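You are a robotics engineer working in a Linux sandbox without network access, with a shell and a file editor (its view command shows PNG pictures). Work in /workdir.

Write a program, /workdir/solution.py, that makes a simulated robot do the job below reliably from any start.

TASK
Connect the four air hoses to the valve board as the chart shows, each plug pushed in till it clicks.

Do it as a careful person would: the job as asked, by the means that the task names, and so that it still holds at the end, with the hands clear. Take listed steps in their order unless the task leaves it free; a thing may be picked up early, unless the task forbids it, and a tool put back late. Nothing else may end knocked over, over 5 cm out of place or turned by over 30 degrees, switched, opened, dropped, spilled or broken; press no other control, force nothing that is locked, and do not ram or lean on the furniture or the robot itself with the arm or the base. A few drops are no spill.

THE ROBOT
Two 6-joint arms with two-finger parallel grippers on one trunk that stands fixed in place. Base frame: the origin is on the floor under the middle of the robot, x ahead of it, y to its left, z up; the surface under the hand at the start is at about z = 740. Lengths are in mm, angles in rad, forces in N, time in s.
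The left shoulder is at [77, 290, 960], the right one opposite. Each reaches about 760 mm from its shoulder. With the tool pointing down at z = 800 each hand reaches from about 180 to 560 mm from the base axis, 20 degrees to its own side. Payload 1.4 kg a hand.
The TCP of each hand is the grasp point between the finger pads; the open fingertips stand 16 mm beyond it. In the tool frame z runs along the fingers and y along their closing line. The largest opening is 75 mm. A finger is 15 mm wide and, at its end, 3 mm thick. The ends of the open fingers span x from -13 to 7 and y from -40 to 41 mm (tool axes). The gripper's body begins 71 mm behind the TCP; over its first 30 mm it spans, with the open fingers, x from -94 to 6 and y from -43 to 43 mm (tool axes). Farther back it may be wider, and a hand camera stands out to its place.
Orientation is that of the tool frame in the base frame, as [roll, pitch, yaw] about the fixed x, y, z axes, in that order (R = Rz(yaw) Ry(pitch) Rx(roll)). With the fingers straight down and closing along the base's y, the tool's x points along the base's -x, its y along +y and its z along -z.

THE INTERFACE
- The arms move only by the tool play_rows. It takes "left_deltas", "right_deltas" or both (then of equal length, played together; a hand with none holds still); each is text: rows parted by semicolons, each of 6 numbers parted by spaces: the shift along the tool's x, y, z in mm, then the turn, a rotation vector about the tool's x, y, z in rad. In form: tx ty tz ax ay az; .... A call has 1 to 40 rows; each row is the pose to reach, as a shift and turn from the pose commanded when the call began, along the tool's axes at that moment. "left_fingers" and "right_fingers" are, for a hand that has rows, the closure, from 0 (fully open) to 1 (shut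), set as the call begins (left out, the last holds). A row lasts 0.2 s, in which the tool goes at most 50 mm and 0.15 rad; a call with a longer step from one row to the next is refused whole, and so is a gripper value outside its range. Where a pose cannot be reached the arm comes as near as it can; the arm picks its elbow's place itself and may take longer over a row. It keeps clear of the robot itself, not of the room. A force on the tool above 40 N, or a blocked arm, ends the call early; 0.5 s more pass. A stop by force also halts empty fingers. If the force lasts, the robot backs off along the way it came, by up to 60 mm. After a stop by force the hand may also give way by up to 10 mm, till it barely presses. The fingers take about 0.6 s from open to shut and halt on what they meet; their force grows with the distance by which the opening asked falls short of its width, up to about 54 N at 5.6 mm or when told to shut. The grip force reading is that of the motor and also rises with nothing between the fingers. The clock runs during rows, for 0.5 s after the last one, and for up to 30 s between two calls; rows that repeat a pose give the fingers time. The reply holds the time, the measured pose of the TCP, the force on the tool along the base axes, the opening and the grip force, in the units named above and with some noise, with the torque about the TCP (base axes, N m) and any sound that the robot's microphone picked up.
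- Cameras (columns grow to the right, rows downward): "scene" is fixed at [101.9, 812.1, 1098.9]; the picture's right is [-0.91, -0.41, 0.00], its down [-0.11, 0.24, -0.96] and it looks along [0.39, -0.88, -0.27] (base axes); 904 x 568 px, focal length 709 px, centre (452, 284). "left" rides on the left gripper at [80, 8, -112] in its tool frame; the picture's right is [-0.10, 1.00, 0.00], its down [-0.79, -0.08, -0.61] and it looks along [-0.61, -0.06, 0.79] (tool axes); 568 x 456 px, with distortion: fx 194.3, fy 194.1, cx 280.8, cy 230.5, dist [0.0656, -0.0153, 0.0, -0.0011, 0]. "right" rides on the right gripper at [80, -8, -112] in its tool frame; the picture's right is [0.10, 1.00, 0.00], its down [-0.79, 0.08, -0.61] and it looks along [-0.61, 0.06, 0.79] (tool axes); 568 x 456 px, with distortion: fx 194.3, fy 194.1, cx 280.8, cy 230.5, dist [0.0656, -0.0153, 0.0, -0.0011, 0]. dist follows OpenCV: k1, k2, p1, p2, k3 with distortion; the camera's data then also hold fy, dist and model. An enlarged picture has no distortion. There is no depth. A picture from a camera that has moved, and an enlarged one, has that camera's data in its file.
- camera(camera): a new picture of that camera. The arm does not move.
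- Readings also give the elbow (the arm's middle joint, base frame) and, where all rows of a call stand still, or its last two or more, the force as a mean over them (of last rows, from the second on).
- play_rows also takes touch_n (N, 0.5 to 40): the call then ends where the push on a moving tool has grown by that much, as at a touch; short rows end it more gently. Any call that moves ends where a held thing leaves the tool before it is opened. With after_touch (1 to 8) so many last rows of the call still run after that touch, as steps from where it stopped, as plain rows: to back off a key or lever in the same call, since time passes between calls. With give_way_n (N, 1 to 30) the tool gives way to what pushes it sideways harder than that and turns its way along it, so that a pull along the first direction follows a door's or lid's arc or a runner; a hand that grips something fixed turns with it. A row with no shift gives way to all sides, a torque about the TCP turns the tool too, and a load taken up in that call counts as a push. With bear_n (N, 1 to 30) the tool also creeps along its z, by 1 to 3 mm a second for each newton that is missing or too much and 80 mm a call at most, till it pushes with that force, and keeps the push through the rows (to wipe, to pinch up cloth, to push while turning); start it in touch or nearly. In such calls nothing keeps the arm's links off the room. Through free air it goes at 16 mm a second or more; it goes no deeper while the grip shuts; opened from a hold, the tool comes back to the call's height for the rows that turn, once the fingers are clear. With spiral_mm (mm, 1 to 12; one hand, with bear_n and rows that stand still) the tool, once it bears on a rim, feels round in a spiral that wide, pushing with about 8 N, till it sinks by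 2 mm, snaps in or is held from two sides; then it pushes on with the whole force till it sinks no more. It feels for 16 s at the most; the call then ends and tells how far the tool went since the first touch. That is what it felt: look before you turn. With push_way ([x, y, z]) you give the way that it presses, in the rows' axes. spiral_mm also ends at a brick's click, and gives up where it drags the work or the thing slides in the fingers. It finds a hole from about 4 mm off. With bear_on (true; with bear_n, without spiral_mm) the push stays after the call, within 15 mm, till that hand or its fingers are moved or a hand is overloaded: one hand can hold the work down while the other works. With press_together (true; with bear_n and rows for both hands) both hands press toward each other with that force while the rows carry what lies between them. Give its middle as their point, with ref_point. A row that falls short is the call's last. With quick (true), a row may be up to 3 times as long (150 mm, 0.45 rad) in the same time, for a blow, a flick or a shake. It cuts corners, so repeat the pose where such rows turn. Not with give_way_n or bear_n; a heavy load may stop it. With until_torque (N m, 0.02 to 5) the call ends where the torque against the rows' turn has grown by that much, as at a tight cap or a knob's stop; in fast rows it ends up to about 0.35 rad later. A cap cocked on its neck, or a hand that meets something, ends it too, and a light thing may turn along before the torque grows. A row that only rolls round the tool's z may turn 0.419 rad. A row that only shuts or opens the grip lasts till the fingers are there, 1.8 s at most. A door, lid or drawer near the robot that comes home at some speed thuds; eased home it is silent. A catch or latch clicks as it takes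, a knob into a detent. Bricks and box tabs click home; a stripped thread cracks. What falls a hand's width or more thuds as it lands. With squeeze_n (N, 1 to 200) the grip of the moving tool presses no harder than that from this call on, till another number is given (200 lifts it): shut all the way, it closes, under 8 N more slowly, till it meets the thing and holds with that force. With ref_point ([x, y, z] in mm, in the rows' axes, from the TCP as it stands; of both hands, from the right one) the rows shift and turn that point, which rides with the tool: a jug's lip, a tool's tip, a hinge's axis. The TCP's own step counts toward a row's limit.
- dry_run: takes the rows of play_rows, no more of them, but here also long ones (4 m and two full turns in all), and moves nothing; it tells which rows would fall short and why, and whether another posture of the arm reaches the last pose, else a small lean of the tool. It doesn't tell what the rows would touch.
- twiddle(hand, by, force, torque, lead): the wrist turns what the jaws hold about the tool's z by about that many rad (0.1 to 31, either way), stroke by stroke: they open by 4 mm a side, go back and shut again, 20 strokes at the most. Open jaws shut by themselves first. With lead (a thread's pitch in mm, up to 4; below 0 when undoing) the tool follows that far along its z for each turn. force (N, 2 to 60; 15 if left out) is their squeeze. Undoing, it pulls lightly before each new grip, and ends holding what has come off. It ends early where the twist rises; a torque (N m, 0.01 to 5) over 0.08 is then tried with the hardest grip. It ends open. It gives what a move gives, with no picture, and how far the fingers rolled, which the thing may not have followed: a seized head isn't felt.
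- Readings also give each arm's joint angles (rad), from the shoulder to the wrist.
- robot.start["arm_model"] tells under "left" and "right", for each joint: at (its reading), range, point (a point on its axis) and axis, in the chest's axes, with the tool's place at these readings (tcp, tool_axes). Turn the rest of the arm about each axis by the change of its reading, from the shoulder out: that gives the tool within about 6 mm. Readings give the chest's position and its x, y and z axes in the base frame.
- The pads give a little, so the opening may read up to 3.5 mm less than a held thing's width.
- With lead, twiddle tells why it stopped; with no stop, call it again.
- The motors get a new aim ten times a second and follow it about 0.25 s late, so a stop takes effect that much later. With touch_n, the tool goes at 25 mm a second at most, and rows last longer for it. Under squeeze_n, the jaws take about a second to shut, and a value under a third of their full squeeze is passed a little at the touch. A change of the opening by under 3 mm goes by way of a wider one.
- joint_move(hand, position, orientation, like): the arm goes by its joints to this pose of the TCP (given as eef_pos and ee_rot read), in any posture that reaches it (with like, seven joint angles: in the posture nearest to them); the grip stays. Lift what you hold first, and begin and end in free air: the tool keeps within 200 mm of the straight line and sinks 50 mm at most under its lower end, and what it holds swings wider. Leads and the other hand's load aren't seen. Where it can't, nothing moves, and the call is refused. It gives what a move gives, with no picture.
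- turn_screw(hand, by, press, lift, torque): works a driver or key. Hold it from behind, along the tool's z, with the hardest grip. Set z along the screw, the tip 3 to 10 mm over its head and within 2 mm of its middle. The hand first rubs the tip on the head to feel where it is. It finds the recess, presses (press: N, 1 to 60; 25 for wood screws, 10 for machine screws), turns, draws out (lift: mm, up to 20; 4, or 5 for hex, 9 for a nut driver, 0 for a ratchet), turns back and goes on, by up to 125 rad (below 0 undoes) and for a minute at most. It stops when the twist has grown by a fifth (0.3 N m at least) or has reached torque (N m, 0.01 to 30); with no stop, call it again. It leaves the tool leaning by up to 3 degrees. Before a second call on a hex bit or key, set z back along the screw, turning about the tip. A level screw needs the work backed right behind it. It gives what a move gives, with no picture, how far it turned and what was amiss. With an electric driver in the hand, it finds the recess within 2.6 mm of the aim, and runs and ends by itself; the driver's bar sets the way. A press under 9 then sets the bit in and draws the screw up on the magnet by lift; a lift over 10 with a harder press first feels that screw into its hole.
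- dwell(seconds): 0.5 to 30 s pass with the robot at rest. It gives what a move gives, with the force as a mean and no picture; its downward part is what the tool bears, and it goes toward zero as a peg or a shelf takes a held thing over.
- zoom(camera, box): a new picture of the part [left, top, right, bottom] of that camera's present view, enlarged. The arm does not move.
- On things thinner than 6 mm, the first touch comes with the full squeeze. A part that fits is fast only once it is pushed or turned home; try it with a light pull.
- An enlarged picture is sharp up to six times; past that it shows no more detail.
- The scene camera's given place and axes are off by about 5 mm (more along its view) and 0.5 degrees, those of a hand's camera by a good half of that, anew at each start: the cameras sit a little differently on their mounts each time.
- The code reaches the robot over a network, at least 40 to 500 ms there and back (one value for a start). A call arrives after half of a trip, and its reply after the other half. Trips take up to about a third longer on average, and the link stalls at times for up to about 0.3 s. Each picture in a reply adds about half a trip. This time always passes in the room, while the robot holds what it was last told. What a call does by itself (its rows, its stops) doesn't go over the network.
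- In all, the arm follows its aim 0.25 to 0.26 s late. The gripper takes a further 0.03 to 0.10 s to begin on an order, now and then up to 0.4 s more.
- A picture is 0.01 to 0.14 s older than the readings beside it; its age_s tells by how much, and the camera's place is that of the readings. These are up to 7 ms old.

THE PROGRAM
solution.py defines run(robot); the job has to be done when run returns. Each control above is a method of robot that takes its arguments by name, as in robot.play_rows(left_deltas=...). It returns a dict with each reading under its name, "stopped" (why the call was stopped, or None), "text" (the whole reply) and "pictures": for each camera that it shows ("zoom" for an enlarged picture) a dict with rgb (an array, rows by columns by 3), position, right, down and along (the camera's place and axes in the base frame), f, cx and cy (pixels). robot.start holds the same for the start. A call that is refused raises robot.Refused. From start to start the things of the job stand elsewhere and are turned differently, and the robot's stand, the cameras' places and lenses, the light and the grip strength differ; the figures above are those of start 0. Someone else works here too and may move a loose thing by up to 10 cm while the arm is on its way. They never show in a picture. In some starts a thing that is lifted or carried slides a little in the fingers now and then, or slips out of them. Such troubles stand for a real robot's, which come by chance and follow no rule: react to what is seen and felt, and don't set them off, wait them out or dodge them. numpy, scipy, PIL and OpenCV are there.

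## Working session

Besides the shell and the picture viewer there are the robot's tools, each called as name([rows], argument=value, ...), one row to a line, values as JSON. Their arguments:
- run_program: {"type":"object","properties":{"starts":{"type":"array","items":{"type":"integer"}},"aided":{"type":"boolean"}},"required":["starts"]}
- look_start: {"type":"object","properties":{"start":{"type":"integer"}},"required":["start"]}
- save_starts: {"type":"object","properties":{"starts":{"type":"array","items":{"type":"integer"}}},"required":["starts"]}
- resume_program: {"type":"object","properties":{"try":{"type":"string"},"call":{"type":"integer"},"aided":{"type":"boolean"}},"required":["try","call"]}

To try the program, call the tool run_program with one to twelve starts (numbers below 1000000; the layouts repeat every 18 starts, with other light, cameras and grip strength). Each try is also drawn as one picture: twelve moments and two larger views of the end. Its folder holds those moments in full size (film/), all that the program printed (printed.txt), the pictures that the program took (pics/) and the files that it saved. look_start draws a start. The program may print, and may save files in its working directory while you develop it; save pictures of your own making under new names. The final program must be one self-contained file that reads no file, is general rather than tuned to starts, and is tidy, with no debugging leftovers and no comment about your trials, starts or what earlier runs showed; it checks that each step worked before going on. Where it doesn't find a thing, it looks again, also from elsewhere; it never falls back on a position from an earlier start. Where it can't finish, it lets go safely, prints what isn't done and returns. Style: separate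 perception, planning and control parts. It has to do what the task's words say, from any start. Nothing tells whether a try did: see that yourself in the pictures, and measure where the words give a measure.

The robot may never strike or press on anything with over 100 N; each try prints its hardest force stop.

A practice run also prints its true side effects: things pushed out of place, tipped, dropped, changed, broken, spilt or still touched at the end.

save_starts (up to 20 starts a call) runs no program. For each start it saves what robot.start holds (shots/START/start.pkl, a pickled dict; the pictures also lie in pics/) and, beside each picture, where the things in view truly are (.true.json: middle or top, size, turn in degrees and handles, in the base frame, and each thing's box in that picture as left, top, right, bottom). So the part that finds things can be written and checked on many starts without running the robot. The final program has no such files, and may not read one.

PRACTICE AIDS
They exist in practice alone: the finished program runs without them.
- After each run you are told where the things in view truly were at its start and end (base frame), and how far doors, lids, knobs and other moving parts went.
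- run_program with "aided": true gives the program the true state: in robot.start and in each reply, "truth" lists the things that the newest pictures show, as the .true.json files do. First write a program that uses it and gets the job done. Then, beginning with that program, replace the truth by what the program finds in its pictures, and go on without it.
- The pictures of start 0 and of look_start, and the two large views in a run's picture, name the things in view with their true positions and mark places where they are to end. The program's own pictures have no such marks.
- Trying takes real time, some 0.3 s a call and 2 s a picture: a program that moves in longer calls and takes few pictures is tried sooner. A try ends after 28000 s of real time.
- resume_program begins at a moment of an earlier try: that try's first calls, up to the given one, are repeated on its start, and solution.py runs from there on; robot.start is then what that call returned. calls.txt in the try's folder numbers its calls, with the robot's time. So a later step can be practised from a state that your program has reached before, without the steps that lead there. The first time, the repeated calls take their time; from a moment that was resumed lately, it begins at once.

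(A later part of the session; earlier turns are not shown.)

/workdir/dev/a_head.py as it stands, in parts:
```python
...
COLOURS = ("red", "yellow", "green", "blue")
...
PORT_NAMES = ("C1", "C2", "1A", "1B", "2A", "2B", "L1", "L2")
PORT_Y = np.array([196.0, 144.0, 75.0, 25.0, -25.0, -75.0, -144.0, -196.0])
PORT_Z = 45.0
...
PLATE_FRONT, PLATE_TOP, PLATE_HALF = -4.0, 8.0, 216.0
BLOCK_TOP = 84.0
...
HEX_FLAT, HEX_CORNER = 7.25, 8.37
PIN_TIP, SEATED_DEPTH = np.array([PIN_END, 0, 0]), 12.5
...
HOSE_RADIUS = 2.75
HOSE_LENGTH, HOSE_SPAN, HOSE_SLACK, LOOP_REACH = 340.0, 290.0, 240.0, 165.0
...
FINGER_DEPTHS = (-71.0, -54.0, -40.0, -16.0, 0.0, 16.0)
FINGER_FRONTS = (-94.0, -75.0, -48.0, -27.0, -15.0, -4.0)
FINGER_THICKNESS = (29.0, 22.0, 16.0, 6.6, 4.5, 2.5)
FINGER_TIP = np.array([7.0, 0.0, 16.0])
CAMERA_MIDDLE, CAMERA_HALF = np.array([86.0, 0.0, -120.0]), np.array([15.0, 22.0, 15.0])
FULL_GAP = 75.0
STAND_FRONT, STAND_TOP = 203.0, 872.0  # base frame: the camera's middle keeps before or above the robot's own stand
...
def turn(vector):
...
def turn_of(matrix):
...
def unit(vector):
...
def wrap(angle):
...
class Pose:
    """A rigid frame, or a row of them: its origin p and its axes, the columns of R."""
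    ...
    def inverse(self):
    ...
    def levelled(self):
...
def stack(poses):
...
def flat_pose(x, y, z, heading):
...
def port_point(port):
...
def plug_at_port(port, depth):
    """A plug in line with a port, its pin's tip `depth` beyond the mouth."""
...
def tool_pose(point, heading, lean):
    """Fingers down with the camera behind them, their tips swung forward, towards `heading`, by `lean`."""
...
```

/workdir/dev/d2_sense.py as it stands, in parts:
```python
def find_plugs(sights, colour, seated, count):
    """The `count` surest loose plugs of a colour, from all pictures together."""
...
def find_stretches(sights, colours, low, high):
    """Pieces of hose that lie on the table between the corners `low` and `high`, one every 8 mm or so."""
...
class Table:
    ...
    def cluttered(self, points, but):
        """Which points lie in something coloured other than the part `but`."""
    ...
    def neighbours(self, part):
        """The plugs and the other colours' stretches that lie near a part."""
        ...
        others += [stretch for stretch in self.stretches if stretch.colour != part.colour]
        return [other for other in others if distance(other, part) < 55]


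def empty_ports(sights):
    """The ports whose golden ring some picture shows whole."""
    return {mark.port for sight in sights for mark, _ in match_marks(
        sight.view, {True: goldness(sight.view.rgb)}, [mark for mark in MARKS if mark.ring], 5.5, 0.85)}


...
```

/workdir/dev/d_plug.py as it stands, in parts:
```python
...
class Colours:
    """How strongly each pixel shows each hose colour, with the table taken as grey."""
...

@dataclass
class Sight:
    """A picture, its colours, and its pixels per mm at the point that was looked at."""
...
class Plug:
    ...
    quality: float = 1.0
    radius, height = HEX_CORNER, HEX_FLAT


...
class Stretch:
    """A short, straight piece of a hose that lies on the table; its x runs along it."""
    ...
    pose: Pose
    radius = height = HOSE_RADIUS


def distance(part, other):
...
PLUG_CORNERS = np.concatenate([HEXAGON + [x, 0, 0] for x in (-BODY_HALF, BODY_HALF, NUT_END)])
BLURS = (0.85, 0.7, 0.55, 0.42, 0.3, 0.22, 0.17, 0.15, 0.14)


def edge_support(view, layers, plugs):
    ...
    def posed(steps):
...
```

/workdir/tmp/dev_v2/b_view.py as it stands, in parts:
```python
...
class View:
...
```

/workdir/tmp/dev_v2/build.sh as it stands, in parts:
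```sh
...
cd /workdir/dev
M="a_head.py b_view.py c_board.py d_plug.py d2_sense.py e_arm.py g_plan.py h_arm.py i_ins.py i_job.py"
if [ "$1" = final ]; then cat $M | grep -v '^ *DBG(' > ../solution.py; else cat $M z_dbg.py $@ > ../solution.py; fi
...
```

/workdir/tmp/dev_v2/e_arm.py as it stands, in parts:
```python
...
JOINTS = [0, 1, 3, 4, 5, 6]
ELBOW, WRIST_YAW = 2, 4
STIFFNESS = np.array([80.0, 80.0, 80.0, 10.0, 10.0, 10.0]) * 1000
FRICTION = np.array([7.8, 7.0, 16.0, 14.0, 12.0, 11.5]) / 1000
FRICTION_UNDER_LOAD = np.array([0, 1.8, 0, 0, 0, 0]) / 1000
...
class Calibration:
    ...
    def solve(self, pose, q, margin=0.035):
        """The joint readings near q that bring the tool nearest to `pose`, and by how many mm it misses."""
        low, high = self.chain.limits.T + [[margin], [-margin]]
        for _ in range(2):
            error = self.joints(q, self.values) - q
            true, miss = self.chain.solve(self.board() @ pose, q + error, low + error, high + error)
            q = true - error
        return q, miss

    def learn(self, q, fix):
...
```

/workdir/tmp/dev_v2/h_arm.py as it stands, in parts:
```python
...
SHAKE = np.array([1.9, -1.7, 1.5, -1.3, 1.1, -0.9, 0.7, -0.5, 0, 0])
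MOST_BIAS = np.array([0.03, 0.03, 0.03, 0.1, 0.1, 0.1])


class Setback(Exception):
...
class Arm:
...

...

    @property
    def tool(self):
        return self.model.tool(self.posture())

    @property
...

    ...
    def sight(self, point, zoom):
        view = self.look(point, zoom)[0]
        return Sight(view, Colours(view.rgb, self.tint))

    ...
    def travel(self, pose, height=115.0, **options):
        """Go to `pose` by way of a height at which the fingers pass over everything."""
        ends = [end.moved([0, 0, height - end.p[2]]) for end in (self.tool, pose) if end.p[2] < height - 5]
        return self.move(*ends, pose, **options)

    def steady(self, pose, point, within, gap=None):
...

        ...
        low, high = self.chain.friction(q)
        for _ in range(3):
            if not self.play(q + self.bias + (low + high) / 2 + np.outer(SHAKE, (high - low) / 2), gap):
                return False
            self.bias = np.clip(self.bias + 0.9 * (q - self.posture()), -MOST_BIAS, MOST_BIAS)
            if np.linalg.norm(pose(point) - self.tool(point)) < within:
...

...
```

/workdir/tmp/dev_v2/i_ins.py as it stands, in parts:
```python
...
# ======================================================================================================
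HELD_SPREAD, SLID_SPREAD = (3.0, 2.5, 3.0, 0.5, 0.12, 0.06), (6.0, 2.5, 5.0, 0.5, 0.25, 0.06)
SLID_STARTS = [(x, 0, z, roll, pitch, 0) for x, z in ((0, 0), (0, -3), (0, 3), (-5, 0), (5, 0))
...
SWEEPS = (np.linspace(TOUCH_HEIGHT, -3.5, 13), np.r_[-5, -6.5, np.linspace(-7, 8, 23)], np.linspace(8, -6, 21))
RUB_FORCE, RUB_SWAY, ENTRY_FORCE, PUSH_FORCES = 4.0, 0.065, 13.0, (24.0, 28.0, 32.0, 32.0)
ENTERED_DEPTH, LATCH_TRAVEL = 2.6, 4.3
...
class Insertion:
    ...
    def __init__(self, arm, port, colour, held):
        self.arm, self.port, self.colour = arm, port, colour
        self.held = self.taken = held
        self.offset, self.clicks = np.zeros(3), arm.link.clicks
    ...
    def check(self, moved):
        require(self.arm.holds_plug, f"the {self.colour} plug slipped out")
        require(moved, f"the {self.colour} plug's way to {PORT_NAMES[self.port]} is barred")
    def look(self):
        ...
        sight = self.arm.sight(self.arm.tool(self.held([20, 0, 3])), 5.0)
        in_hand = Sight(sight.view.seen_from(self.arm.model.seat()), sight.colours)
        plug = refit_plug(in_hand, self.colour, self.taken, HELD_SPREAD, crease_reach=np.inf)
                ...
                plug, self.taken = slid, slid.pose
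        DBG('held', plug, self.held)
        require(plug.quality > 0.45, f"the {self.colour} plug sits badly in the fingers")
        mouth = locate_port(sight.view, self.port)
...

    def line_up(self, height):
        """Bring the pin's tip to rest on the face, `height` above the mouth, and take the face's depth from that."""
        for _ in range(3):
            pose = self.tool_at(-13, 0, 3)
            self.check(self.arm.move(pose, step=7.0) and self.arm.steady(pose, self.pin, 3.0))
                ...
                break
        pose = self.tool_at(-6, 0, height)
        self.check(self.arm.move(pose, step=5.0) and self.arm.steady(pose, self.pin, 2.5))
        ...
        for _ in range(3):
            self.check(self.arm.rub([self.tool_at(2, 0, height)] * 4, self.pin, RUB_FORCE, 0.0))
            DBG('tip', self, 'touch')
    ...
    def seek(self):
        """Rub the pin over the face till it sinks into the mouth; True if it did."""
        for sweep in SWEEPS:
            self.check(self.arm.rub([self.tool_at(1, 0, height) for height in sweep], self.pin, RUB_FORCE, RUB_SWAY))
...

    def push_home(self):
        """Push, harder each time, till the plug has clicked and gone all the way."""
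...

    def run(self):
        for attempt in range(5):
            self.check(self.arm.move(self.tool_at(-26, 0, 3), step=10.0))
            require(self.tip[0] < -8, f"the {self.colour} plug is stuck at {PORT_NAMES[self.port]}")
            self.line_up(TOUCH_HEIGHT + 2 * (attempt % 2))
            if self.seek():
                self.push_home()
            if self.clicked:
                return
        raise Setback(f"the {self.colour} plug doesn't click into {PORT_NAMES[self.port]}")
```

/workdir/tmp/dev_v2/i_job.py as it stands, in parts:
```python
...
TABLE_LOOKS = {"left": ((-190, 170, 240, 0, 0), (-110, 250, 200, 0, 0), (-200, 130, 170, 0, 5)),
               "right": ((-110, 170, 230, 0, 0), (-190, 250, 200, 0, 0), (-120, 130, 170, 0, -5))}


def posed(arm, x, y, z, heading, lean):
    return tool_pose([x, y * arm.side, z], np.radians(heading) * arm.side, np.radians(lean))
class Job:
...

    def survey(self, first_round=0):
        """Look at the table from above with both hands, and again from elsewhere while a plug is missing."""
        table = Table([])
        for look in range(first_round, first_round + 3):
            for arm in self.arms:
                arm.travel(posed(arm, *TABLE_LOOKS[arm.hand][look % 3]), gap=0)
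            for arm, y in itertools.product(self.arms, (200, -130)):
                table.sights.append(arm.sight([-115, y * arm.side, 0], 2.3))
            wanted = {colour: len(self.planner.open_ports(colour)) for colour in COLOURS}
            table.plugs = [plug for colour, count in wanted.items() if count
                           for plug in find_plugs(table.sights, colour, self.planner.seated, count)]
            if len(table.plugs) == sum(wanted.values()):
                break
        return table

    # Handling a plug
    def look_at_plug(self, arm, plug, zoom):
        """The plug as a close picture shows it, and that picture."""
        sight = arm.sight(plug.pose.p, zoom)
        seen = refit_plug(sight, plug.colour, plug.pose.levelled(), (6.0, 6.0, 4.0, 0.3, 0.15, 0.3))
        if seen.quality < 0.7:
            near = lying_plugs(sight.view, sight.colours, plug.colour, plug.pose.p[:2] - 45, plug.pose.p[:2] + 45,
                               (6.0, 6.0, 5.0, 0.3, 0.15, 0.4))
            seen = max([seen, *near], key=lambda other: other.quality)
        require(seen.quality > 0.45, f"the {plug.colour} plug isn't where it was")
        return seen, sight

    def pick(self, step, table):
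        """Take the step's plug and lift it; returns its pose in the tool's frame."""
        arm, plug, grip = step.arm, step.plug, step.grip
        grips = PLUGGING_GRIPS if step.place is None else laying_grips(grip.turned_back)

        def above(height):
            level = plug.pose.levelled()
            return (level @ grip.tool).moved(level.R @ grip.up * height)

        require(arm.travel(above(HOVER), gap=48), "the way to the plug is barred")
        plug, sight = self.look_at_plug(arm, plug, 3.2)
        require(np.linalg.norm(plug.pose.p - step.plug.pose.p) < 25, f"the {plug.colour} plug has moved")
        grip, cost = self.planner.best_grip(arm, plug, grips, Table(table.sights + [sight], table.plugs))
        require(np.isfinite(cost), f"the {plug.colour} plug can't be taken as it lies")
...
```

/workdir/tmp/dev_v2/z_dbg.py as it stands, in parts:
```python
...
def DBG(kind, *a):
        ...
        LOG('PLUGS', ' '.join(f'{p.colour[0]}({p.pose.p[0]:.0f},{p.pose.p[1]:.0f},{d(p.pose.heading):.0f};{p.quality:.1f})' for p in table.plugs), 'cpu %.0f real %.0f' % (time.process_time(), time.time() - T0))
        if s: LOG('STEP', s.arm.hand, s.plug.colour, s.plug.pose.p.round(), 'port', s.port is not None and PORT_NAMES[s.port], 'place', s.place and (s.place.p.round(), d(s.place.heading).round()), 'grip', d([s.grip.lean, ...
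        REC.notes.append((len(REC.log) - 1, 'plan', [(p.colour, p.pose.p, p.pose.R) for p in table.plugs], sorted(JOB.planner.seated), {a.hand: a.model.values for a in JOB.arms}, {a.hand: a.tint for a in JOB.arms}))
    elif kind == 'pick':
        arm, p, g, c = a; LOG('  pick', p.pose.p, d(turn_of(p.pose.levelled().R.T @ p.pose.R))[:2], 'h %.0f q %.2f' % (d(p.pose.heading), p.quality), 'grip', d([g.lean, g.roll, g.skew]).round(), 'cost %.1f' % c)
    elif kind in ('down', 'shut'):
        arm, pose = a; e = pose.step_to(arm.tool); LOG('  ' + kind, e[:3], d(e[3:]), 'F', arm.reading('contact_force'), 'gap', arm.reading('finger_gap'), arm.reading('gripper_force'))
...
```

```bash
cd /workdir/dev; python3 - <<'E'
import re
def sub(f,a,b):
    s=open(f).read(); assert a in s,(f,a); open(f,'w').write(s.replace(a,b))
# ---------------- perception
sub('d_plug.py',"""    radius, height = HEX_CORNER, HEX_FLAT
""","""    radius, height, extent = HEX_CORNER, HEX_FLAT, (-8.0, 20.0)
""")
sub('d_plug.py',"""    radius = height = HOSE_RADIUS
""","""    radius, height, extent = HOSE_RADIUS, HOSE_RADIUS, (-24.0, 24.0)
""")
sub('d2_sense.py','''@dataclass
class Table:''','''def find_again(sight, part):
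    """A plug or a stretch as a close picture shows it; None if it isn't about where it was."""
    if isinstance(part, Plug):
        guesses = [part, *(plug for plug in lying_plugs(sight, part.colour) if 6 < distance(plug, part) < 25)]
        seen = max((search_plug(sight, part.colour, guess.pose.levelled(), (12.0, 12.0, 7.0, 0.2, 0.12, 0.3), 1500)
                    for guess in guesses), key=lambda plug: plug.quality)
        return seen if seen.quality > SURE_QUALITY else None
    near = find_stretches([sight], [part.colour], part.pose.p - 32, part.pose.p + 32)
    seen = min(near, key=functools.partial(distance, part), default=None)
    if seen is None or distance(seen, part) > 13:
        return None
    abreast = seen.pose(seen.pose.inverse()(part.pose.p) * [1, 0, 0])
    swing = wrap(2 * (seen.pose.heading - part.pose.heading)) / 2
    return Stretch(part.colour, flat_pose(*abreast, part.pose.heading + swing))


@dataclass
class Table:''')
sub('d2_sense.py','''        return [other for other in others if distance(other, part) < 55]
''','''        return [other for other in others if distance(other, part) < 55]

    def add_close_look(self, sight, part, seen, lying_colours):
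        """Take in a close picture, in which `part` was found as `seen`."""
        self.sights.append(sight)
        self.plugs = [seen if plug is part else plug for plug in self.plugs]
        self.stretches += find_stretches([sight], set(lying_colours) - {part.colour}, seen.pose.p - 60, seen.pose.p + 60)
''')
sub('d2_sense.py','''    """The ports whose golden ring some picture shows whole."""
    return {mark.port for sight in sights for mark, _ in match_marks(
        sight.view, {True: goldness(sight.view.rgb)}, [mark for mark in MARKS if mark.ring], 5.5, 0.85)}
''','''    """The ports whose golden ring two pictures or more show whole."""
    rings = [mark for mark in MARKS if mark.ring]
    ports = [mark.port for sight in sights
             for mark, _ in match_marks(sight.view, {True: goldness(sight.view.rgb)}, rings, 5.5, 0.85)]
    return {port for port in ports if ports.count(port) > 1}
''')
sub('d_plug.py',"""BLURS = (0.85, 0.7, 0.55, 0.42, 0.3, 0.22, 0.17, 0.15, 0.14)
""","""BLURS = (0.85, 0.7, 0.55, 0.42, 0.3, 0.22, 0.17, 0.15, 0.14)
SURE_QUALITY = 0.37
""")
# ---------------- arm
sub('e_arm.py',"ELBOW, WRIST_YAW = 2, 4\n","ELBOW, WRIST_YAW = 2, 4\nLEAST_ELBOW = 0.52  # the robot doesn't stretch an arm much farther\n")
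sub('e_arm.py',"""        low, high = self.chain.limits.T + [[margin], [-margin]]
""","""        low, high = self.chain.limits.T + [[margin], [-margin]]
        low[ELBOW] = LEAST_ELBOW + margin
""")
sub('h_arm.py','''    @property
    def holds_plug(self):
        return 11.5 < self.reading("finger_gap") < 17.8
''','''    def holds(self, kind):
        low, high = HELD_GAPS[kind]
        return low < self.reading("finger_gap") < high
''')
sub('h_arm.py',"MOST_BIAS = np.array([0.03, 0.03, 0.03, 0.1, 0.1, 0.1])\n","MOST_BIAS = np.array([0.03, 0.03, 0.03, 0.1, 0.1, 0.1])\nHELD_GAPS = {Plug: (11.5, 17.8), Stretch: (1.2, 7.0)}\n")
sub('h_arm.py',"        return Sight(view, Colours(view.rgb, self.tint))","        return Sight(view, Colours(view.rgb, self.tint), view.f / np.linalg.norm(view.camera.p - point))")
sub('h_arm.py','''        ends = [end.moved([0, 0, height - end.p[2]]) for end in (self.tool, pose) if end.p[2] < height - 5]
        return self.move(*ends, pose, **options)
''','''        for _ in range(2):
            ends = [end.moved([0, 0, height - end.p[2]]) for end in (self.tool, pose) if end.p[2] < height - 5]
            if self.move(*ends, pose, **options):
                return True
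        return False
''')
E
cat > g_plan.py <<'E'
# ======================================================================================================
# Planning: grips
# ======================================================================================================
@dataclass
class Grip:
    """A way to take a lying plug or stretch: the tool's pose in that part's level frame, and the way in."""
    kind: type
    lean: float
    roll: float
    skew: float
    gap: float
    tool: Pose
    up: np.ndarray
    cost: float

    @property
    def turned_back(self):
        return abs(self.skew) > np.pi / 2

    def straightened(self):
        return make_grip(self.kind, np.degrees(self.lean), 0, 180 * self.turned_back)


LEANS, PLAYS = (36, 30, 42), (9.5, 5.0)
HOVER = 70.0


def make_grip(kind, lean, roll=0, skew=0, play=PLAYS[0], cost=0.0):
    """Angles in degrees: fingers leaning along the part, tipped to its side, and askew to it (shutting turns it)."""
    askew = abs((skew + 90) % 180 - 90)
    cost += (roll / 15) ** 2 + (askew / 17) ** 2 + (PLAYS[0] - play) / 3
    lean, roll, skew, askew = np.radians([lean, roll, skew, askew])
    gap = 2 * kind.radius / np.cos(askew) + 19 * np.tan(askew) + play
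    depth = (kind.height - (gap / 2 + 1) * abs(np.sin(roll))) / np.cos(roll)
    tipped = Pose(np.zeros(3), turn([0, 0, skew]) @ turn([roll, 0, 0]))
    upright = tool_pose([-2.5, 0, -depth], 0, lean)
    return Grip(kind, lean, roll, skew, gap, tipped @ upright.moved(-upright.R @ FINGER_TIP), tipped.R[:, 2], cost)


PLUGGING_GRIPS = [make_grip(Plug, lean, *rest, cost=((lean - 37) / 10) ** 2) for lean, *rest in
                  itertools.product(LEANS, (0, 8, -8, 16, -16), (0, 8, -8, 16, -16, 24, -24), PLAYS)]


@functools.lru_cache(maxsize=None)
def laying_grips(kind, turned_back):
    rolls = (0, 10, -10, 18, -18) if kind is Plug else (0, 9, -9)
    return [make_grip(kind, lean, roll, 180 * turned_back + skew, play, abs(lean - 15) / 40)
            for lean, roll, skew, play in itertools.product((0, 15, 28), rolls, (0, 15, -15), PLAYS)]


def hand_points(gap):
    """Points on the outside of the fingers, the gripper's body and the camera, in the tool's frame."""
    z = np.linspace(FINGER_DEPTHS[0], FINGER_DEPTHS[-1], 12)
    front, thickness = (np.interp(z, FINGER_DEPTHS, sizes) for sizes in (FINGER_FRONTS, FINGER_THICKNESS))
    fingers = [np.c_[FINGER_TIP[0] + (front - FINGER_TIP[0]) * share, side * (gap / 2 + 2 + (thickness - 2) * width), z]
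               for share, width in ((0, 1), (0.5, 0.7), (1, 0)) for side in (-1, 1)]
    body = list(itertools.product(np.linspace(-94, 6, 6), (-43, 43), (-74, -101)))
    camera = CAMERA_MIDDLE + CAMERA_HALF * np.array(list(itertools.product((-1, 0, 1), repeat=3)))
    return np.concatenate([*fingers, body, camera])


def fixtures(seated):
    """Boxes, as lowest and highest corner, round the board, what stands beside and behind it, and seated plugs."""
    boxes = [((0, -PLATE_HALF, -50), (70, PLATE_HALF, BLOCK_TOP)), ((10, -92, -50), (70, 92, 102)),
             ((PLATE_FRONT, -PLATE_HALF - 8, -50), (80, PLATE_HALF + 8, PLATE_TOP)),
             ((-190, -700, -50), (0, -298, 28)), ((-5, -700, -50), (200, -250, 55)),
             ((55, -700, -50), (300, 700, 120)), ((85, -700, -50), (300, 700, 300))]
    boxes += [((-40, PORT_Y[port] - 9, PORT_Z - 9), (0, PORT_Y[port] + 9, PORT_Z + 9)) for port in seated]
    return np.array(boxes, float)


def clearance(points, boxes):
    """The least distance from each set of points to the boxes; below zero inside one."""
    beyond = np.maximum(boxes[:, 0] - points[..., None, :], points[..., None, :] - boxes[:, 1])
    gaps = np.linalg.norm(np.maximum(beyond, 0), axis=-1) + np.minimum(beyond.max(-1), 0)
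    return gaps.min((-1, -2))


def finger_room(grip):
    """Points of the room that the fingers pass on their way down and in, in the part's level frame."""
    across = np.linspace(grip.kind.radius + 2.5, grip.gap / 2 + 3, 4)
    heights = np.array([2, 9, 17, 27, 39]) - grip.kind.height
    points = np.array(list(itertools.product((-9, -4, 1, 6, 11), np.r_[across, -across], heights)))
    return points @ turn([0, 0, grip.skew]).T + np.outer(points[:, 2], [*grip.up[:2], 0])


def pinch_risk(part, grips, other):
    """How surely, from 0 to 1, each grip of a part would bring another part under or between the fingers."""
    line = (part.pose.levelled().inverse() @ other.pose)(np.outer(np.linspace(*other.extent, 13), [1, 0, 0]))
    skews, gaps = np.array([(grip.skew, grip.gap) for grip in grips]).T[..., None]
    spots = (line @ [1, 1j, 0]) * np.exp(-1j * skews)
    abreast = np.abs(spots.real - 1) < 4.5 + 2 * other.radius
    return (abreast * np.clip((gaps / 2 + 2.25 + other.radius - np.abs(spots.imag)) / 3, 0, 1)).max(1)


# ======================================================================================================
# Planning: the next step
# ======================================================================================================
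WAITING_Y, FREE_Y = 318.0, -42.0  # where a waiting hose's left plug is laid, and the least y for its right one
OPEN_SPOTS = ((-120.0, 30.0), (-170.0, -50.0), (-170.0, 110.0))
# Costs: of a grip that pinches a second thing, of a step that only prepares another, and of a hose out of its turn.
PINCHING, DETOUR, OUT_OF_TURN = 20.0, 8.0, 14.0


@dataclass
class Step:
    """Take a plug or a stretch with an arm, and either push it into a port or lay it down at a better place."""
    arm: object
    part: object
    grip: Grip
    cost: float
    port: int = None
    place: Pose = None

    @property
    def grips(self):
        return PLUGGING_GRIPS if self.place is None else laying_grips(self.grip.kind, self.grip.turned_back)

    def tool(self, height):
        """The tool's pose on its way to the grip, `height` short of it."""
        level = self.part.pose.levelled()
        return (level @ self.grip.tool).moved(level.R @ self.grip.up * height)


def cheapest(steps):
    return min((step for step in steps if step is not None and np.isfinite(step.cost)), key=lambda step: step.cost,
               default=None)


def dearer(steps, extra):
    return [replace(step, cost=step.cost + extra) for step in steps]


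@dataclass
class Hose:
    """The loose plugs of one colour, from right to left."""
    colour: str
    plugs: list

    def x_at(self, y):
        """Where the straight line between the plugs runs at `y`."""
        return np.interp(y, *np.array([plug.pose.p[1::-1] for plug in self.plugs]).T)

    def touches(self, other):
        """Whether the two hoses cross or lie against each other."""
        low = max(hose.plugs[0].pose.p[1] for hose in (self, other))
        high = min(hose.plugs[-1].pose.p[1] for hose in (self, other))
        apart = self.x_at([low, high]) - other.x_at([low, high])
        return low < high and apart.max() > -6 and apart.min() < 6


class Planner:
    """Chooses the next step from what lies where, what each arm can reach and what has failed so far.

    A finished hose stands out from the board as a loop, under which no plug can be taken.  So the hoses are
    finished one by one, the narrow loops first and from right to left.  Those that have to wait are drawn to the
    left beforehand, which brings one plug between the two sides' loops and the other beside them.
    """

    def __init__(self, arms, chart):
        self.arms, self.chart = arms, chart
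        self.seated, self.failures, self.moves = set(), [], []
        self.middle = {arm.hand: arm.model.solve(tool_pose([-110, 40 * arm.side, 40], 0, 0.5), arm.chain.zero)[0]
                       for arm in arms}
        self.pushers = {(arm.hand, port) for arm in arms for port in range(len(PORT_Y)) if self.can_push(arm, port)}
        self.first = min(COLOURS, key=lambda colour: (np.ptp(self.ports(colour)), PORT_Y[self.ports(colour)[0]]))

    def ports(self, colour):
        return [port for port, wanted in enumerate(self.chart) if wanted == colour]

    def open_ports(self, colour):
        return [port for port in self.ports(colour) if port not in self.seated]

    def seated_ports(self, colour):
        return [port for port in self.ports(colour) if port in self.seated]

    def loops(self):
        """The lowest and highest y of each finished hose."""
        return [np.sort(PORT_Y[self.ports(colour)]) for colour in COLOURS if not self.open_ports(colour)]

    def covered(self, points, margin):
        """Which points lie under a loop, or within `margin` of its sides."""
        x, y = points[..., 0], points[..., 1]
        return np.any([(low - margin < y) & (y < high + margin) for low, high in self.loops()], 0) & (x > -LOOP_REACH - 20)

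    # What an arm can do
    def reaches(self, arm, poses, margin=0.05):
        q, miss = arm.model.solve(poses, self.middle[arm.hand], margin)
        camera = (arm.chain.tool(q) @ Pose(CAMERA_MIDDLE, np.eye(3))).p
        return (miss < 1) & ((camera[..., 0] > STAND_FRONT) | (camera[..., 2] > STAND_TOP))

    def can_push(self, arm, port):
        poses = [plug_at_port(port, SEATED_DEPTH + 25) @ make_grip(Plug, lean).tool for lean in LEANS]
        return PORT_Y[port] * arm.side > -100 and self.reaches(arm, stack(poses)).all()

    def pushing_arms(self, colour):
        return [arm for arm in self.arms if any((arm.hand, port) in self.pushers for port in self.open_ports(colour))]

    def grip_costs(self, arm, part, grips, table=None):
        """What speaks against each grip: awkward angles, a narrow pass by the board, and things under the fingers."""
        level = part.pose.levelled()
        tools = level @ stack([grip.tool for grip in grips])
        ups = np.array([grip.up for grip in grips]) @ level.R.T
        hands = np.array([tools[i](hand_points(grip.gap)) for i, grip in enumerate(grips)])
        room = np.min([clearance(hands + height * ups[:, None], fixtures(self.seated)) for height in (0, 18, 36)], 0)
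        costs = np.array([grip.cost for grip in grips]) + (np.clip(8 - room, 0, None) / 4) ** 2
        usable = np.flatnonzero(room > 0)
        for height, margin in ((0, 0.05), (HOVER, 0.035)):
            if len(usable):
                usable = usable[self.reaches(arm, tools.moved(height * ups)[usable], margin)]
        if table is not None and len(usable):
            points = level(np.array([finger_room(grips[i]) for i in usable]))
            costs[usable] += 2.5 * np.sqrt(table.cluttered(points, part).sum(1) / 4)
            costs += PINCHING * np.max([pinch_risk(part, grips, other) for other in table.neighbours(part)] or [0], 0)
        return np.where(np.isin(np.arange(len(grips)), usable), costs, np.inf)

    def best_grip(self, arm, part, grips, table=None):
        costs = self.grip_costs(arm, part, grips, table)
        for step in self.failures:
            if step.arm is arm and step.part.colour == part.colour and distance(step.part, part) < 25:
                costs += [1.2 + (grip is step.grip) for grip in grips]
        return grips[costs.argmin()], costs.min()

    # Plugging in
    def first_end_cost(self, plug, port, hose):
        """What speaks against beginning a hose with this plug and port: mostly, where its other plug will get to."""
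        if self.seated_ports(hose.colour):
            return 0.0
        if len(hose.plugs) < 2:
            return 4.0
        from_left = plug is hose.plugs[-1]
        way = hose.plugs[0 if from_left else -1].pose.p - port_point(port)
        span = np.hypot(*way[:2])
        covered = self.covered(port_point(port) + way * min(HOSE_SPAN / span, 1), 45)
        crossed = from_left != (port == self.ports(hose.colour)[0])
        return max(HOSE_SLACK - span, 0) / 25 + 6.0 * covered + 2.5 * crossed + 2.0 * from_left

    def plugging_steps(self, hose, table):
        for plug, arm in itertools.product(hose.plugs, self.pushing_arms(hose.colour)):
            grip, cost = self.best_grip(arm, plug, PLUGGING_GRIPS, table)
            for port in self.open_ports(hose.colour):
                if (arm.hand, port) in self.pushers:
                    yield Step(arm, plug, grip, cost + self.first_end_cost(plug, port, hose), port=port)

    def way_to(self, port, plug):
        """Poses that take a lifted plug before its port, and its hose round the tips of loops that it lies under."""
        y, way = plug.p[1], [plug.moved([min(-70 - plug.p[0], 0), 0, 0])]
        passed = [loop for loop in self.loops() for anchor in self.seated_ports(self.chart[port])
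                  if all((leg - y) * (leg - end) < 0 for leg in loop for end in PORT_Y[[anchor, port]])]
        if passed:
            side, legs = np.sign(y - PORT_Y[port]), np.ravel(passed)
            near, far = legs[np.argmax(legs * side)], legs[np.argmin(legs * side)]
            way += [flat_pose(-LOOP_REACH, near + 20 * side, 80, 0.55 * side),
                    flat_pose(-LOOP_REACH, far - 70 * side, 90, 0.2 * side)]
        return way + [plug_at_port(port, -45).moved([0, 0, 30])]

    # Moving things on the table
    def carrying_steps(self, part, places, drawbacks, table):
        for arm, turned_back in itertools.product(self.arms, (False, True)):
            grip, cost = self.best_grip(arm, part, laying_grips(type(part), turned_back), table)
            if np.isfinite(cost):
                total = np.where(self.reaches(arm, places @ grip.straightened().tool), cost + drawbacks, np.inf)
                yield Step(arm, part, grip, total.min(), place=places[total.argmin()])

    def moving_steps(self, part, places, drawbacks, table):
        """Steps that bring a part to one of the places; where it is hard to take, its hose is taken near it."""
        if not len(drawbacks):
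            return []
        steps = list(self.carrying_steps(part, places, drawbacks, table))
        if all(step.cost > min(drawbacks) + 5 for step in steps):
            near = [other for other in table.stretches if other.colour == part.colour and 30 < distance(other, part) < 115]
            for stretch in near[::2]:
                with_part = places @ (part.pose.levelled().inverse() @ stretch.pose)
                steps += self.carrying_steps(stretch, with_part, drawbacks + 1.0 + distance(stretch, part) / 45, table)
        return dearer(steps, 0.8 * self.moves.count(part.colour))

    def handy_places(self, plug, table):
        """Places from which a plug could be taken to its port with ease, and what speaks against each."""
        places = stack([flat_pose(x, y, HEX_FLAT, plug.pose.heading + swing) for x, y, swing in itertools.product(
            (-80, -110, -140, -170), np.arange(-240, 281, 40), np.radians(np.arange(-75, 76, 25)))])
        shift, swing = places.p - plug.pose.p, np.abs(wrap(places.heading - plug.pose.heading))
        plain = places @ make_grip(Plug, LEANS[0]).tool
        handy = np.any([self.reaches(arm, plain, 0.3) for arm in self.pushing_arms(plug.colour)], 0)
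        handy &= np.linalg.norm(shift, axis=1) + 60 * swing > 40
        for port in self.seated_ports(plug.colour):
            handy &= np.linalg.norm(places.p - port_point(port), axis=1) < HOSE_SPAN
        around = np.array(list(itertools.product(np.arange(-14, 30, 4), np.arange(-20, 21, 4), (-5, 10, 25))), float)
        points = places.p[:, None] + around @ np.swapaxes(places.R, 1, 2)
        clutter = table.cluttered(points, plug).sum(1)
        backward = np.clip(-shift @ plug.pose.R[:, 0], 0, None)
        drawbacks = (np.sqrt(clutter / 4) + 3.0 * self.covered(places.p, 25) + np.linalg.norm(shift, axis=1) / 120 +
                     backward / 150 + 0.7 * swing)
        return places[handy], drawbacks[handy]

    def clearing_steps(self, plug, table):
        """Steps that take a loose hose or plug, which lies against this plug, a little to the side."""
        level, plain = plug.pose.levelled(), [make_grip(Plug, LEANS[0])]
        against = [other for other in table.neighbours(plug)
                   if self.open_ports(other.colour) and pinch_risk(plug, plain, other)[0] > 0.25]
        if not against:
            return []
        other = min(against, key=functools.partial(distance, plug))
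        place = other.pose.levelled().moved(np.copysign(38, level.inverse()(other.pose.p)[1]) * level.R[:, 1])
        off_table = not TABLE_CORNERS[0][0] + 45 < place.p[0] < -25
        return [] if off_table else self.moving_steps(other, stack([place]), np.zeros(1), table)

    def easing_steps(self, plug, table):
        """Steps after which a plug that is hard to take will be easier to."""
        unhindered = min(self.best_grip(arm, plug, PLUGGING_GRIPS)[1] for arm in self.pushing_arms(plug.colour))
        return (self.moving_steps(plug, *self.handy_places(plug, table), table) +
                dearer(self.clearing_steps(plug, table), min(unhindered, 5.0)))

    def waiting_places(self, hose, others):
        """Places far to the left for a hose's left plug, and what speaks against each: mostly, hoses close by."""
        heads, rows = np.arange(-190.0, -59.0, 5.0), np.array([WAITING_Y - HOSE_LENGTH, 150.0, WAITING_Y])
        own = hose.x_at(rows[0])
        lines = heads[:, None] + np.outer(own - heads, [0.6, 0.25, 0.0])
        drawbacks = np.abs(heads - own) / 100
        for other in others:
            side = np.sign(own - other.x_at(rows[0]))
            drawbacks += (np.clip(45 - side * (lines - other.x_at(rows)), 0, 60) ** 2).mean(1) / 500
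        return stack([flat_pose(x, WAITING_Y, HEX_FLAT, np.pi / 2) for x in heads]), drawbacks - drawbacks.min()

    def drawing_steps(self, hoses, table):
        """Steps that draw a waiting hose to the left; they are urgent where it is in the way of the first hose."""
        first = [hose for hose in hoses if hose.colour == self.first]
        begun = any(self.seated_ports(hose.colour) for hose in hoses)
        for hose in hoses:
            if (hose.colour == self.first or len(hose.plugs) < 2 or hose.plugs[0].pose.p[1] > FREE_Y
                    or hose.plugs[1].pose.p[1] > WAITING_Y - 25 or self.moves.count(hose.colour) > 3):
                continue
            places, drawbacks = self.waiting_places(hose, [other for other in hoses if other is not hose])
            delay = 8.0 if begun else 2.0 if first and not hose.touches(first[0]) else -6.0
            yield from self.moving_steps(hose.plugs[1], places, drawbacks + delay, table)
            yield from dearer(self.clearing_steps(hose.plugs[1], table), DETOUR + delay)

    def fetching_steps(self, colour, table):
        """Steps that pull in the far end of a hose whose plug isn't to be seen."""
        ends = [plug.pose.p for plug in table.plugs if plug.colour == colour]
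        stretches = [stretch for stretch in table.stretches if stretch.colour == colour]
        if len(ends) == len(self.open_ports(colour)) or not stretches:
            return []
        spot = np.array([*OPEN_SPOTS[self.moves.count(colour) % len(OPEN_SPOTS)], HOSE_RADIUS])
        anchor = [*ends, *map(port_point, self.seated_ports(colour)), spot][0]
        last = max(stretches, key=lambda stretch: np.linalg.norm(stretch.pose.p - anchor))
        places = stack([last.pose.moved(unit(spot - last.pose.p) * pull) for pull in (110, 85, 60)])
        return self.moving_steps(last, places, np.arange(3.0), table)

    # The choice
    def hoses(self, table):
        """The unfinished hoses in the order in which they are to be connected."""
        def turn_to_come(hose):
            ports = self.ports(hose.colour)
            narrow = np.ptp(ports) == 1
            return len(self.open_ports(hose.colour)), not narrow, PORT_Y[ports[0]] if narrow else -hose.x_at(FREE_Y)

        plugs = sorted(table.plugs, key=lambda plug: plug.pose.p[1])
        hoses = [Hose(colour, [plug for plug in plugs if plug.colour == colour]) for colour in COLOURS]
        return sorted((hose for hose in hoses if hose.plugs), key=turn_to_come)

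    def next_step(self, table):
        hoses = self.hoses(table)
        best = cheapest([*self.drawing_steps(hoses, table),
                         *(step for colour in COLOURS for step in self.fetching_steps(colour, table))])
        for rank, hose in enumerate(hoses):
            if best is not None and best.cost < OUT_OF_TURN * rank:
                break
            steps = list(self.plugging_steps(hose, table))
            if all(step.cost > DETOUR for step in steps):
                for plug in hose.plugs:
                    outlook = min(self.first_end_cost(plug, port, hose) for port in self.open_ports(hose.colour))
                    steps += dearer(self.easing_steps(plug, table), DETOUR + outlook)
            best = cheapest([best, *dearer(steps, OUT_OF_TURN * rank)])
        return best


E
python3 - <<'E'
def sub(f,a,b):
    s=open(f).read(); assert a in s,(f,a); open(f,'w').write(s.replace(a,b))
f='/workdir/dev/i_ins.py'
s=open(f).read()
a=s.index("HELD_SPREAD, SLID_SPREAD"); b=s.index("RUB_FORCE, RUB_SWAY")
s=s[:a]+'''HELD_SPREAD = (15.0, 3.0, 10.0, 0.55, 0.5, 0.06)
# The pin is rubbed down and up over the face to find the mouth: between these heights, and along one line after the
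# other.  The lines are given towards the arm's own side, to which the arm yields when it pushes.
TOUCH_HEIGHT, SWEEP_ENDS, SWEEP_STEP = 4.5, (-7.5, 8.0), 0.67
SWEEP_LINES, RUB_DRIFT = (1.7, 1.7, 3.5, 3.5, -0.1, -0.1), -1.6
'''+s[b:]
a=s.index("        in_hand = Sight("); b=s.index("        DBG('held'")
s=s[:a]+'''        in_hand = replace(sight, view=sight.view.seen_from(self.arm.model.seat()))
        plug = search_plug(in_hand, self.colour, self.held, HELD_SPREAD)
'''+s[b:]
s=s.replace("plug.quality > 0.45","plug.quality > SURE_QUALITY").replace("self.held = self.taken = held","self.held = held").replace("self.arm.holds_plug","self.arm.holds(Plug)")
a=s.index("        for sweep in SWEEPS:"); b=s.index("    def push_home")
s=s[:a]+'''        height, drift = TOUCH_HEIGHT, RUB_DRIFT * self.arm.side
        for line, end in zip(np.multiply(SWEEP_LINES, self.arm.side), itertools.cycle(SWEEP_ENDS)):
            heights = np.linspace(height, end, int(abs(end - height) / SWEEP_STEP) + 1)
            poses = [self.tool_at(1, line - drift, height) for height in heights]
            self.check(self.arm.rub(poses, self.pin, RUB_FORCE, RUB_SWAY))
            DBG('tip', self, f'rub {line:.1f} {drift:.1f}')
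            height, drift = end, np.clip(drift + 0.7 * (self.tip[1] - line), -7, 7)
            self.shove(ENTRY_FORCE)
            if self.clicked or self.tip[0] > ENTERED_DEPTH:
                return True
            self.check(True)
        return False

'''+s[b:]
a=s.index("    def run(self):")
s=s[:a]+'''    def run(self):
        for attempt in range(4):
            moved = self.arm.move(self.tool_at(-26, 0, 3), step=10.0)
            if attempt and self.arm.holds(Plug) and self.tip[0] > SEATED_DEPTH - 6:
                return  # it doesn't come out again, so it has latched
            self.check(moved)
            self.line_up(TOUCH_HEIGHT + 2 * (attempt % 2))
            if self.seek():
                self.push_home()
            if self.clicked:
                return
        raise Setback(f"the {self.colour} plug doesn't click into {PORT_NAMES[self.port]}")


'''
s=s.replace('''    def line_up(self, height):
        """Bring the pin's tip to rest on the face, `height` above the mouth, and take the face's depth from that."""
''','''    def line_up(self, height):
        """Bring the pin's tip to rest on the face, `height` above the mouth, and take the face's depth from that."""
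        across = (SWEEP_LINES[0] - RUB_DRIFT / 2) * self.arm.side
''').replace("self.tool_at(-6, 0, height)","self.tool_at(-6, across, height)").replace("self.tool_at(2, 0, height)","self.tool_at(2, across, height)")
open(f,'w').write(s)

f='/workdir/dev/i_job.py'
s=open(f).read()
s=s.replace('''        for _ in range(3):
            if arm.travel(posed(arm, *PARKED)):
                break
''','''        for _ in range(2):
            if arm.travel(posed(arm, *PARKED)):
                break
''')
a=s.index("    def survey(")
s=s[:a]+'''    def survey(self, first_round=0):
        """Look at the table from above with both hands, and again from elsewhere while a plug is missing."""
        table = Table([])
        for look in range(first_round, first_round + 3):
            for arm in self.arms:
                arm.travel(posed(arm, *TABLE_LOOKS[arm.hand][look % 3]), gap=0)
            for arm, y in itertools.product(self.arms, (200, -130)):
                table.sights.append(arm.sight([-115, y * arm.side, 0], 2.3))
            self.planner.seated -= empty_ports(table.sights)
            wanted = {colour: len(self.planner.open_ports(colour)) for colour in COLOURS}
            table.plugs = [plug for colour, count in wanted.items() if count
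                           for plug in find_plugs(table.sights, colour, self.planner.seated, count)]
            if len(table.plugs) == sum(wanted.values()):
                break
        table.stretches = find_stretches(table.sights, COLOURS, *TABLE_CORNERS)
        return table

    # Handling a plug or a hose
    def look_closely(self, step, zoom):
        """The step's part as a close picture shows it, and that picture."""
        sight = step.arm.sight(step.part.pose.p, zoom)
        seen = find_again(sight, step.part)
        require(seen is not None, f"the {step.part.colour} hose doesn't lie where it did")
        return seen, sight

    def approach(self, step, table):
        """Go over the step's part and choose the grip anew; False if a close look shows it much harder to take."""
        expected = self.planner.best_grip(step.arm, step.part, step.grips, table)[1]
        require(step.arm.travel(step.tool(HOVER), gap=48), f"the way to the {step.part.colour} hose is barred")
        seen, sight = self.look_closely(step, 3.2)
        table.add_close_look(sight, step.part, seen, [colour for colour in COLOURS if not self.planner.seated_ports(colour)])
        grip, cost = self.planner.best_grip(step.arm, seen, step.grips, table)
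        DBG('approach', seen, grip, cost, expected)
        require(np.isfinite(cost), f"the {seen.colour} hose can't be taken as it lies")
        step.part, step.grip = seen, grip
        return cost < expected + 5

    def pick(self, step):
        """Take the step's part and lift it; returns its pose in the tool's frame."""
        arm, grip, colour = step.arm, step.grip, step.part.colour
        require(arm.move(step.tool(26), step=20.0, gap=grip.gap + 6), f"the way to the {colour} hose is barred")
        part = step.part = self.look_closely(step, 4.0)[0]
        DBG('pick', part, grip)
        sink = 3.5 + max(part.pose.p[2] - part.height - 1.5, 0)
        require(arm.steady(step.tool(18), FINGER_TIP, 2.5, grip.gap) and arm.move(step.tool(-sink), step=4.0),
                f"the fingers don't get down to the {colour} hose")
        DBG('down', arm, step.tool(0))
        arm.set_gap(0)
        DBG('shut', arm, step.tool(0))
        require(arm.holds(grip.kind), f"the fingers have no proper hold on the {colour} hose")
        held = Pose(arm.tool.inverse()(part.pose.p) * [1, 0, 1], grip.straightened().tool.R.T @ turn([-grip.roll, 0, 0]))
        back = part.pose.levelled().R[:, 0] * (-12.0 if step.place is None else 0.0)
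        lifted = arm.move(*(step.tool(height).moved(back) for height in (22, LIFTS[grip.kind])), step=12.0)
        require(lifted and arm.holds(grip.kind), f"the {colour} hose slipped out")
        return held

    def let_go(self, arm):
        """Open the fingers a little and draw them up and back, clear of what they held."""
        arm.relax()
        arm.set_gap(min(arm.reading("finger_gap") + 12, FULL_GAP))
        tool = arm.tool
        back = min(-45 - tool.p[0], 0)
        arm.move(tool.moved([0.3 * back, 0, 25]), tool.moved([back, 0, max(115 - tool.p[2], 25)]), step=15.0)

    def plug_in(self, step, held):
        arm, colour = step.arm, step.part.colour
        way = [upright_tool(plug, held) for plug in self.planner.way_to(step.port, (arm.tool @ held).levelled())]
        require(arm.move(*way, step=22.0), f"the {colour} plug's way to the board is barred")
        require(arm.holds(Plug), f"the {colour} plug slipped out")
        Insertion(arm, step.port, colour, held).run()
        self.planner.seated.add(step.port)
        print(f"The {colour} hose has clicked into {PORT_NAMES[step.port]}.")

    def lay_down(self, step, held):
        arm, colour = step.arm, step.part.colour
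        tool = upright_tool(step.place, held)
        self.planner.moves.append(colour)
        require(arm.move(tool.moved([0, 0, 35]), step=20.0), f"the {colour} hose's way is barred")
        require(arm.holds(step.grip.kind), f"the {colour} hose slipped out")
        arm.move(tool.moved([0, 0, 15]), tool.moved([0, 0, -1]), step=10.0)
        print(f"The {colour} hose has been moved to make the job easier.")

    def put_back(self, step):
        """Bring whatever the fingers still hold back to where they took it."""
        arm, tool = step.arm, step.arm.tool
        if arm.reading("finger_gap") > 1 and arm.reading("gripper_force") > 10 and tool(FINGER_TIP)[2] > 12:
            clear = tool.moved([min(-60 - tool.p[0], 0), 0, 0])
            arm.move(clear, clear.moved([0, 0, max(75 - clear.p[2], 0)]), step.tool(45), step.tool(3), step=18.0)

    def take_step(self, step, table):
        """Carry a step out as far as it goes; False if it was given up before anything was touched."""
        self.park(self.arms[1 - self.arms.index(step.arm)])
        try:
            if not self.approach(step, table):
                return False
            (self.plug_in if step.place is None else self.lay_down)(step, self.pick(step))
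        except Setback as setback:
            print(f"Setback: {setback}.")
            self.planner.failures.append(step)
            self.put_back(step)
        self.let_go(step.arm)
        self.park(step.arm)
        return True

    def connect_all(self):
        table, idle = self.survey(), 0
        for _ in range(MOST_STEPS):
            step = self.planner.next_step(table)
            DBG('plan', table, step)
            idle = idle + 1 if step is None else 0
            if len(self.planner.seated) == len(PORT_Y) or idle == 3:
                return
            if step is None or self.take_step(step, table):
                table = self.survey(idle)

    def finish(self):
        for arm in self.arms:
            with contextlib.suppress(Setback):
                if arm.reading("finger_gap") > 1 and arm.reading("gripper_force") > 10:
                    self.let_go(arm)
                self.park(arm)
        left = [name for port, name in enumerate(PORT_NAMES) if self.planner is None or port not in self.planner.seated]
        print("Not done: no plug has clicked into " + ", ".join(left) if left else "All four hoses are connected.")


def run(robot):
    job = Job(robot)
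    try:
        job.prepare()
        job.connect_all()
    except Exception as trouble:
        DBG('trace')
        print(f"Stopping: {trouble}.")
    job.finish()
'''
s=s.replace('''               "right": ((-110, 170, 230, 0, 0), (-190, 250, 200, 0, 0), (-120, 130, 170, 0, -5))}
''','''               "right": ((-110, 170, 230, 0, 0), (-190, 250, 200, 0, 0), (-120, 130, 170, 0, -5))}
LIFTS = {Plug: 55.0, Stretch: 35.0}
MOST_STEPS = 45
''')
open(f,'w').write(s)
f='/workdir/dev/z_dbg.py'
sub(f,"s.plug.colour, s.plug.pose.p.round(), 'port'","s.part.colour, s.part.pose.p.round(), type(s.part).__name__, 'port'")
sub(f,"'cost %.1f' % s.cost)","'gap %.0f cost %.1f' % (s.grip.gap, s.cost))")
sub(f,"""        arm, p, g, c = a; LOG('  pick', p.pose.p, d(turn_of(p.pose.levelled().R.T @ p.pose.R))[:2], 'h %.0f q %.2f' % (d(p.pose.heading), p.quality), 'grip', d([g.lean, g.roll, g.skew]).round(), 'cost %.1f' % c)
""","""        p, g = a; LOG('  pick', p.pose.p, d(turn_of(p.pose.levelled().R.T @ p.pose.R))[:2], 'h %.0f q %.2f' % (d(p.pose.heading), getattr(p, 'quality', 0)))
    elif kind == 'approach':
        p, g, c, e = a; LOG('  approach', p.pose.p, 'h %.0f q %.2f' % (d(p.pose.heading), getattr(p, 'quality', 0)), 'grip', d([g.lean, g.roll, g.skew]).round(), 'gap %.0f cost %.1f was %.1f' % (g.gap, c, e))
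    elif kind == 'trace':
        import traceback; LOG('TRACE', traceback.format_exc())
""")
sub(f,"{a.hand: a.tint for a in JOB.arms}))","{a.hand: a.tint for a in JOB.arms}, [(p.colour, p.pose.p, p.pose.R) for p in table.stretches], list(JOB.planner.moves)))")
E
./build.sh; cat r2.py r3.py
```

```text
from ld import *
L=load('018_start5'); notes=pickle.load(open('/workdir/runs/018_start5/notes.pkl','rb'))
class R: start=L[0][2]
link=Link(R); arms=[Arm(link,h) for h in HANDS]
for by in (0,-50,50):
    for a in arms: a.model.values[25]=by
    P=Planner(arms,['red','blue','blue','red','yellow','green','green','yellow'])
    print('board y',by,'push',{a.hand:[PORT_NAMES[p] for p in range(8) if P.reaches(a,stack([plug_at_port(p,37)@make_grip(l,0,0).tool for l in LEANS])).all()] for a in arms})
    ys=range(-260,330,30); print(' '*22,' '.join('%4d'%y for y in ys))
    for a in arms:
        for h in (-90,90):
            for x in (-45,-130):
                print('%5s h%4d x%5d     '%(a.hand,h,x),' '.join('%4.1f'%min(P.best_grip(a,Plug('red',flat_pose(x,y,7.25,np.radians(h)),1),PLUGGING_GRIPS)[1],99) for y in ys).replace('99.0','   -'))
    if by==0:
      for a in arms:
        for h in (-90,90):
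                print('lay %5s h%4d x-100 '%(a.hand,h),' '.join('%4.1f'%min(P.best_grip(a,Plug('red',flat_pose(-100,y,7.25,np.radians(h)),1),[g for g in LAYING_GRIPS if not g.turned_back])[1],99) for y in ys).replace('99.0','   -'))
exec(open('/workdir/dev/ld.py').read())
import re,collections
D=pickle.load(open('/workdir/runs/022_start14/dry.pkl','rb')); st=load('022_start14')[0][2]; ch={h:Chain(st,h) for h in HANDS}
print(collections.Counter(re.sub(r'[\d.]+','#',t)[:110] for *_,t in D).most_common(8))
D=[d for d in D if 'row 1' not in d[5] and ('body' in d[5] or 'every row' in d[5])]
bad=np.array(['body' in d[5] for d in D]); T=stack([ch[d[0]].tool(d[1]) for d in D]); side=np.array([1 if d[0]=='left' else -1 for d in D])
W=np.array([ch[d[0]].links(d[1])[2] for d in D])
cam=np.array([T[i](CAMERA_MIDDLE) for i in range(len(D))])
if __name__=='__main__':
  im=np.full((700,1500,3),255,np.uint8)
  for c,b,s,w in zip(cam,bad,side,W):
    col=(255,0,0) if b else (0,160,0)
    cv2.circle(im,(int((c[0]-130)*3.5),int(690-(c[2]-780)*3)),3,col,-1 if s>0 else 1)
    cv2.circle(im,(int(500+(c[0]-130)*3.5),int(350-c[1]*0.8)),3,col,-1 if s>0 else 1)
    cv2.circle(im,(int(1000+(w[4][0]-100)*2),int(350-w[4][1]*0.8)),3,col,-1 if s>0 else 1)
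  for x in (150,175,200,225): 
    for o in (0,500): cv2.line(im,(o+int((x-130)*3.5),0),(o+int((x-130)*3.5),700),(200,200,200),1); cv2.putText(im,str(x),(o+int((x-130)*3.5),12),0,0.4,(0,0,0))
  for z in (800,850,900,950): cv2.putText(im,str(z),(0,int(690-(z-780)*3)),0,0.4,(0,0,0))
  for y in (-300,-200,-100,0,100,200,300): cv2.putText(im,str(y),(470,int(350-y*.8)),0,0.4,(0,0,0))
  mont('/workdir/tmp/m.png',[im],1,None); print(len(D),bad.sum())
```

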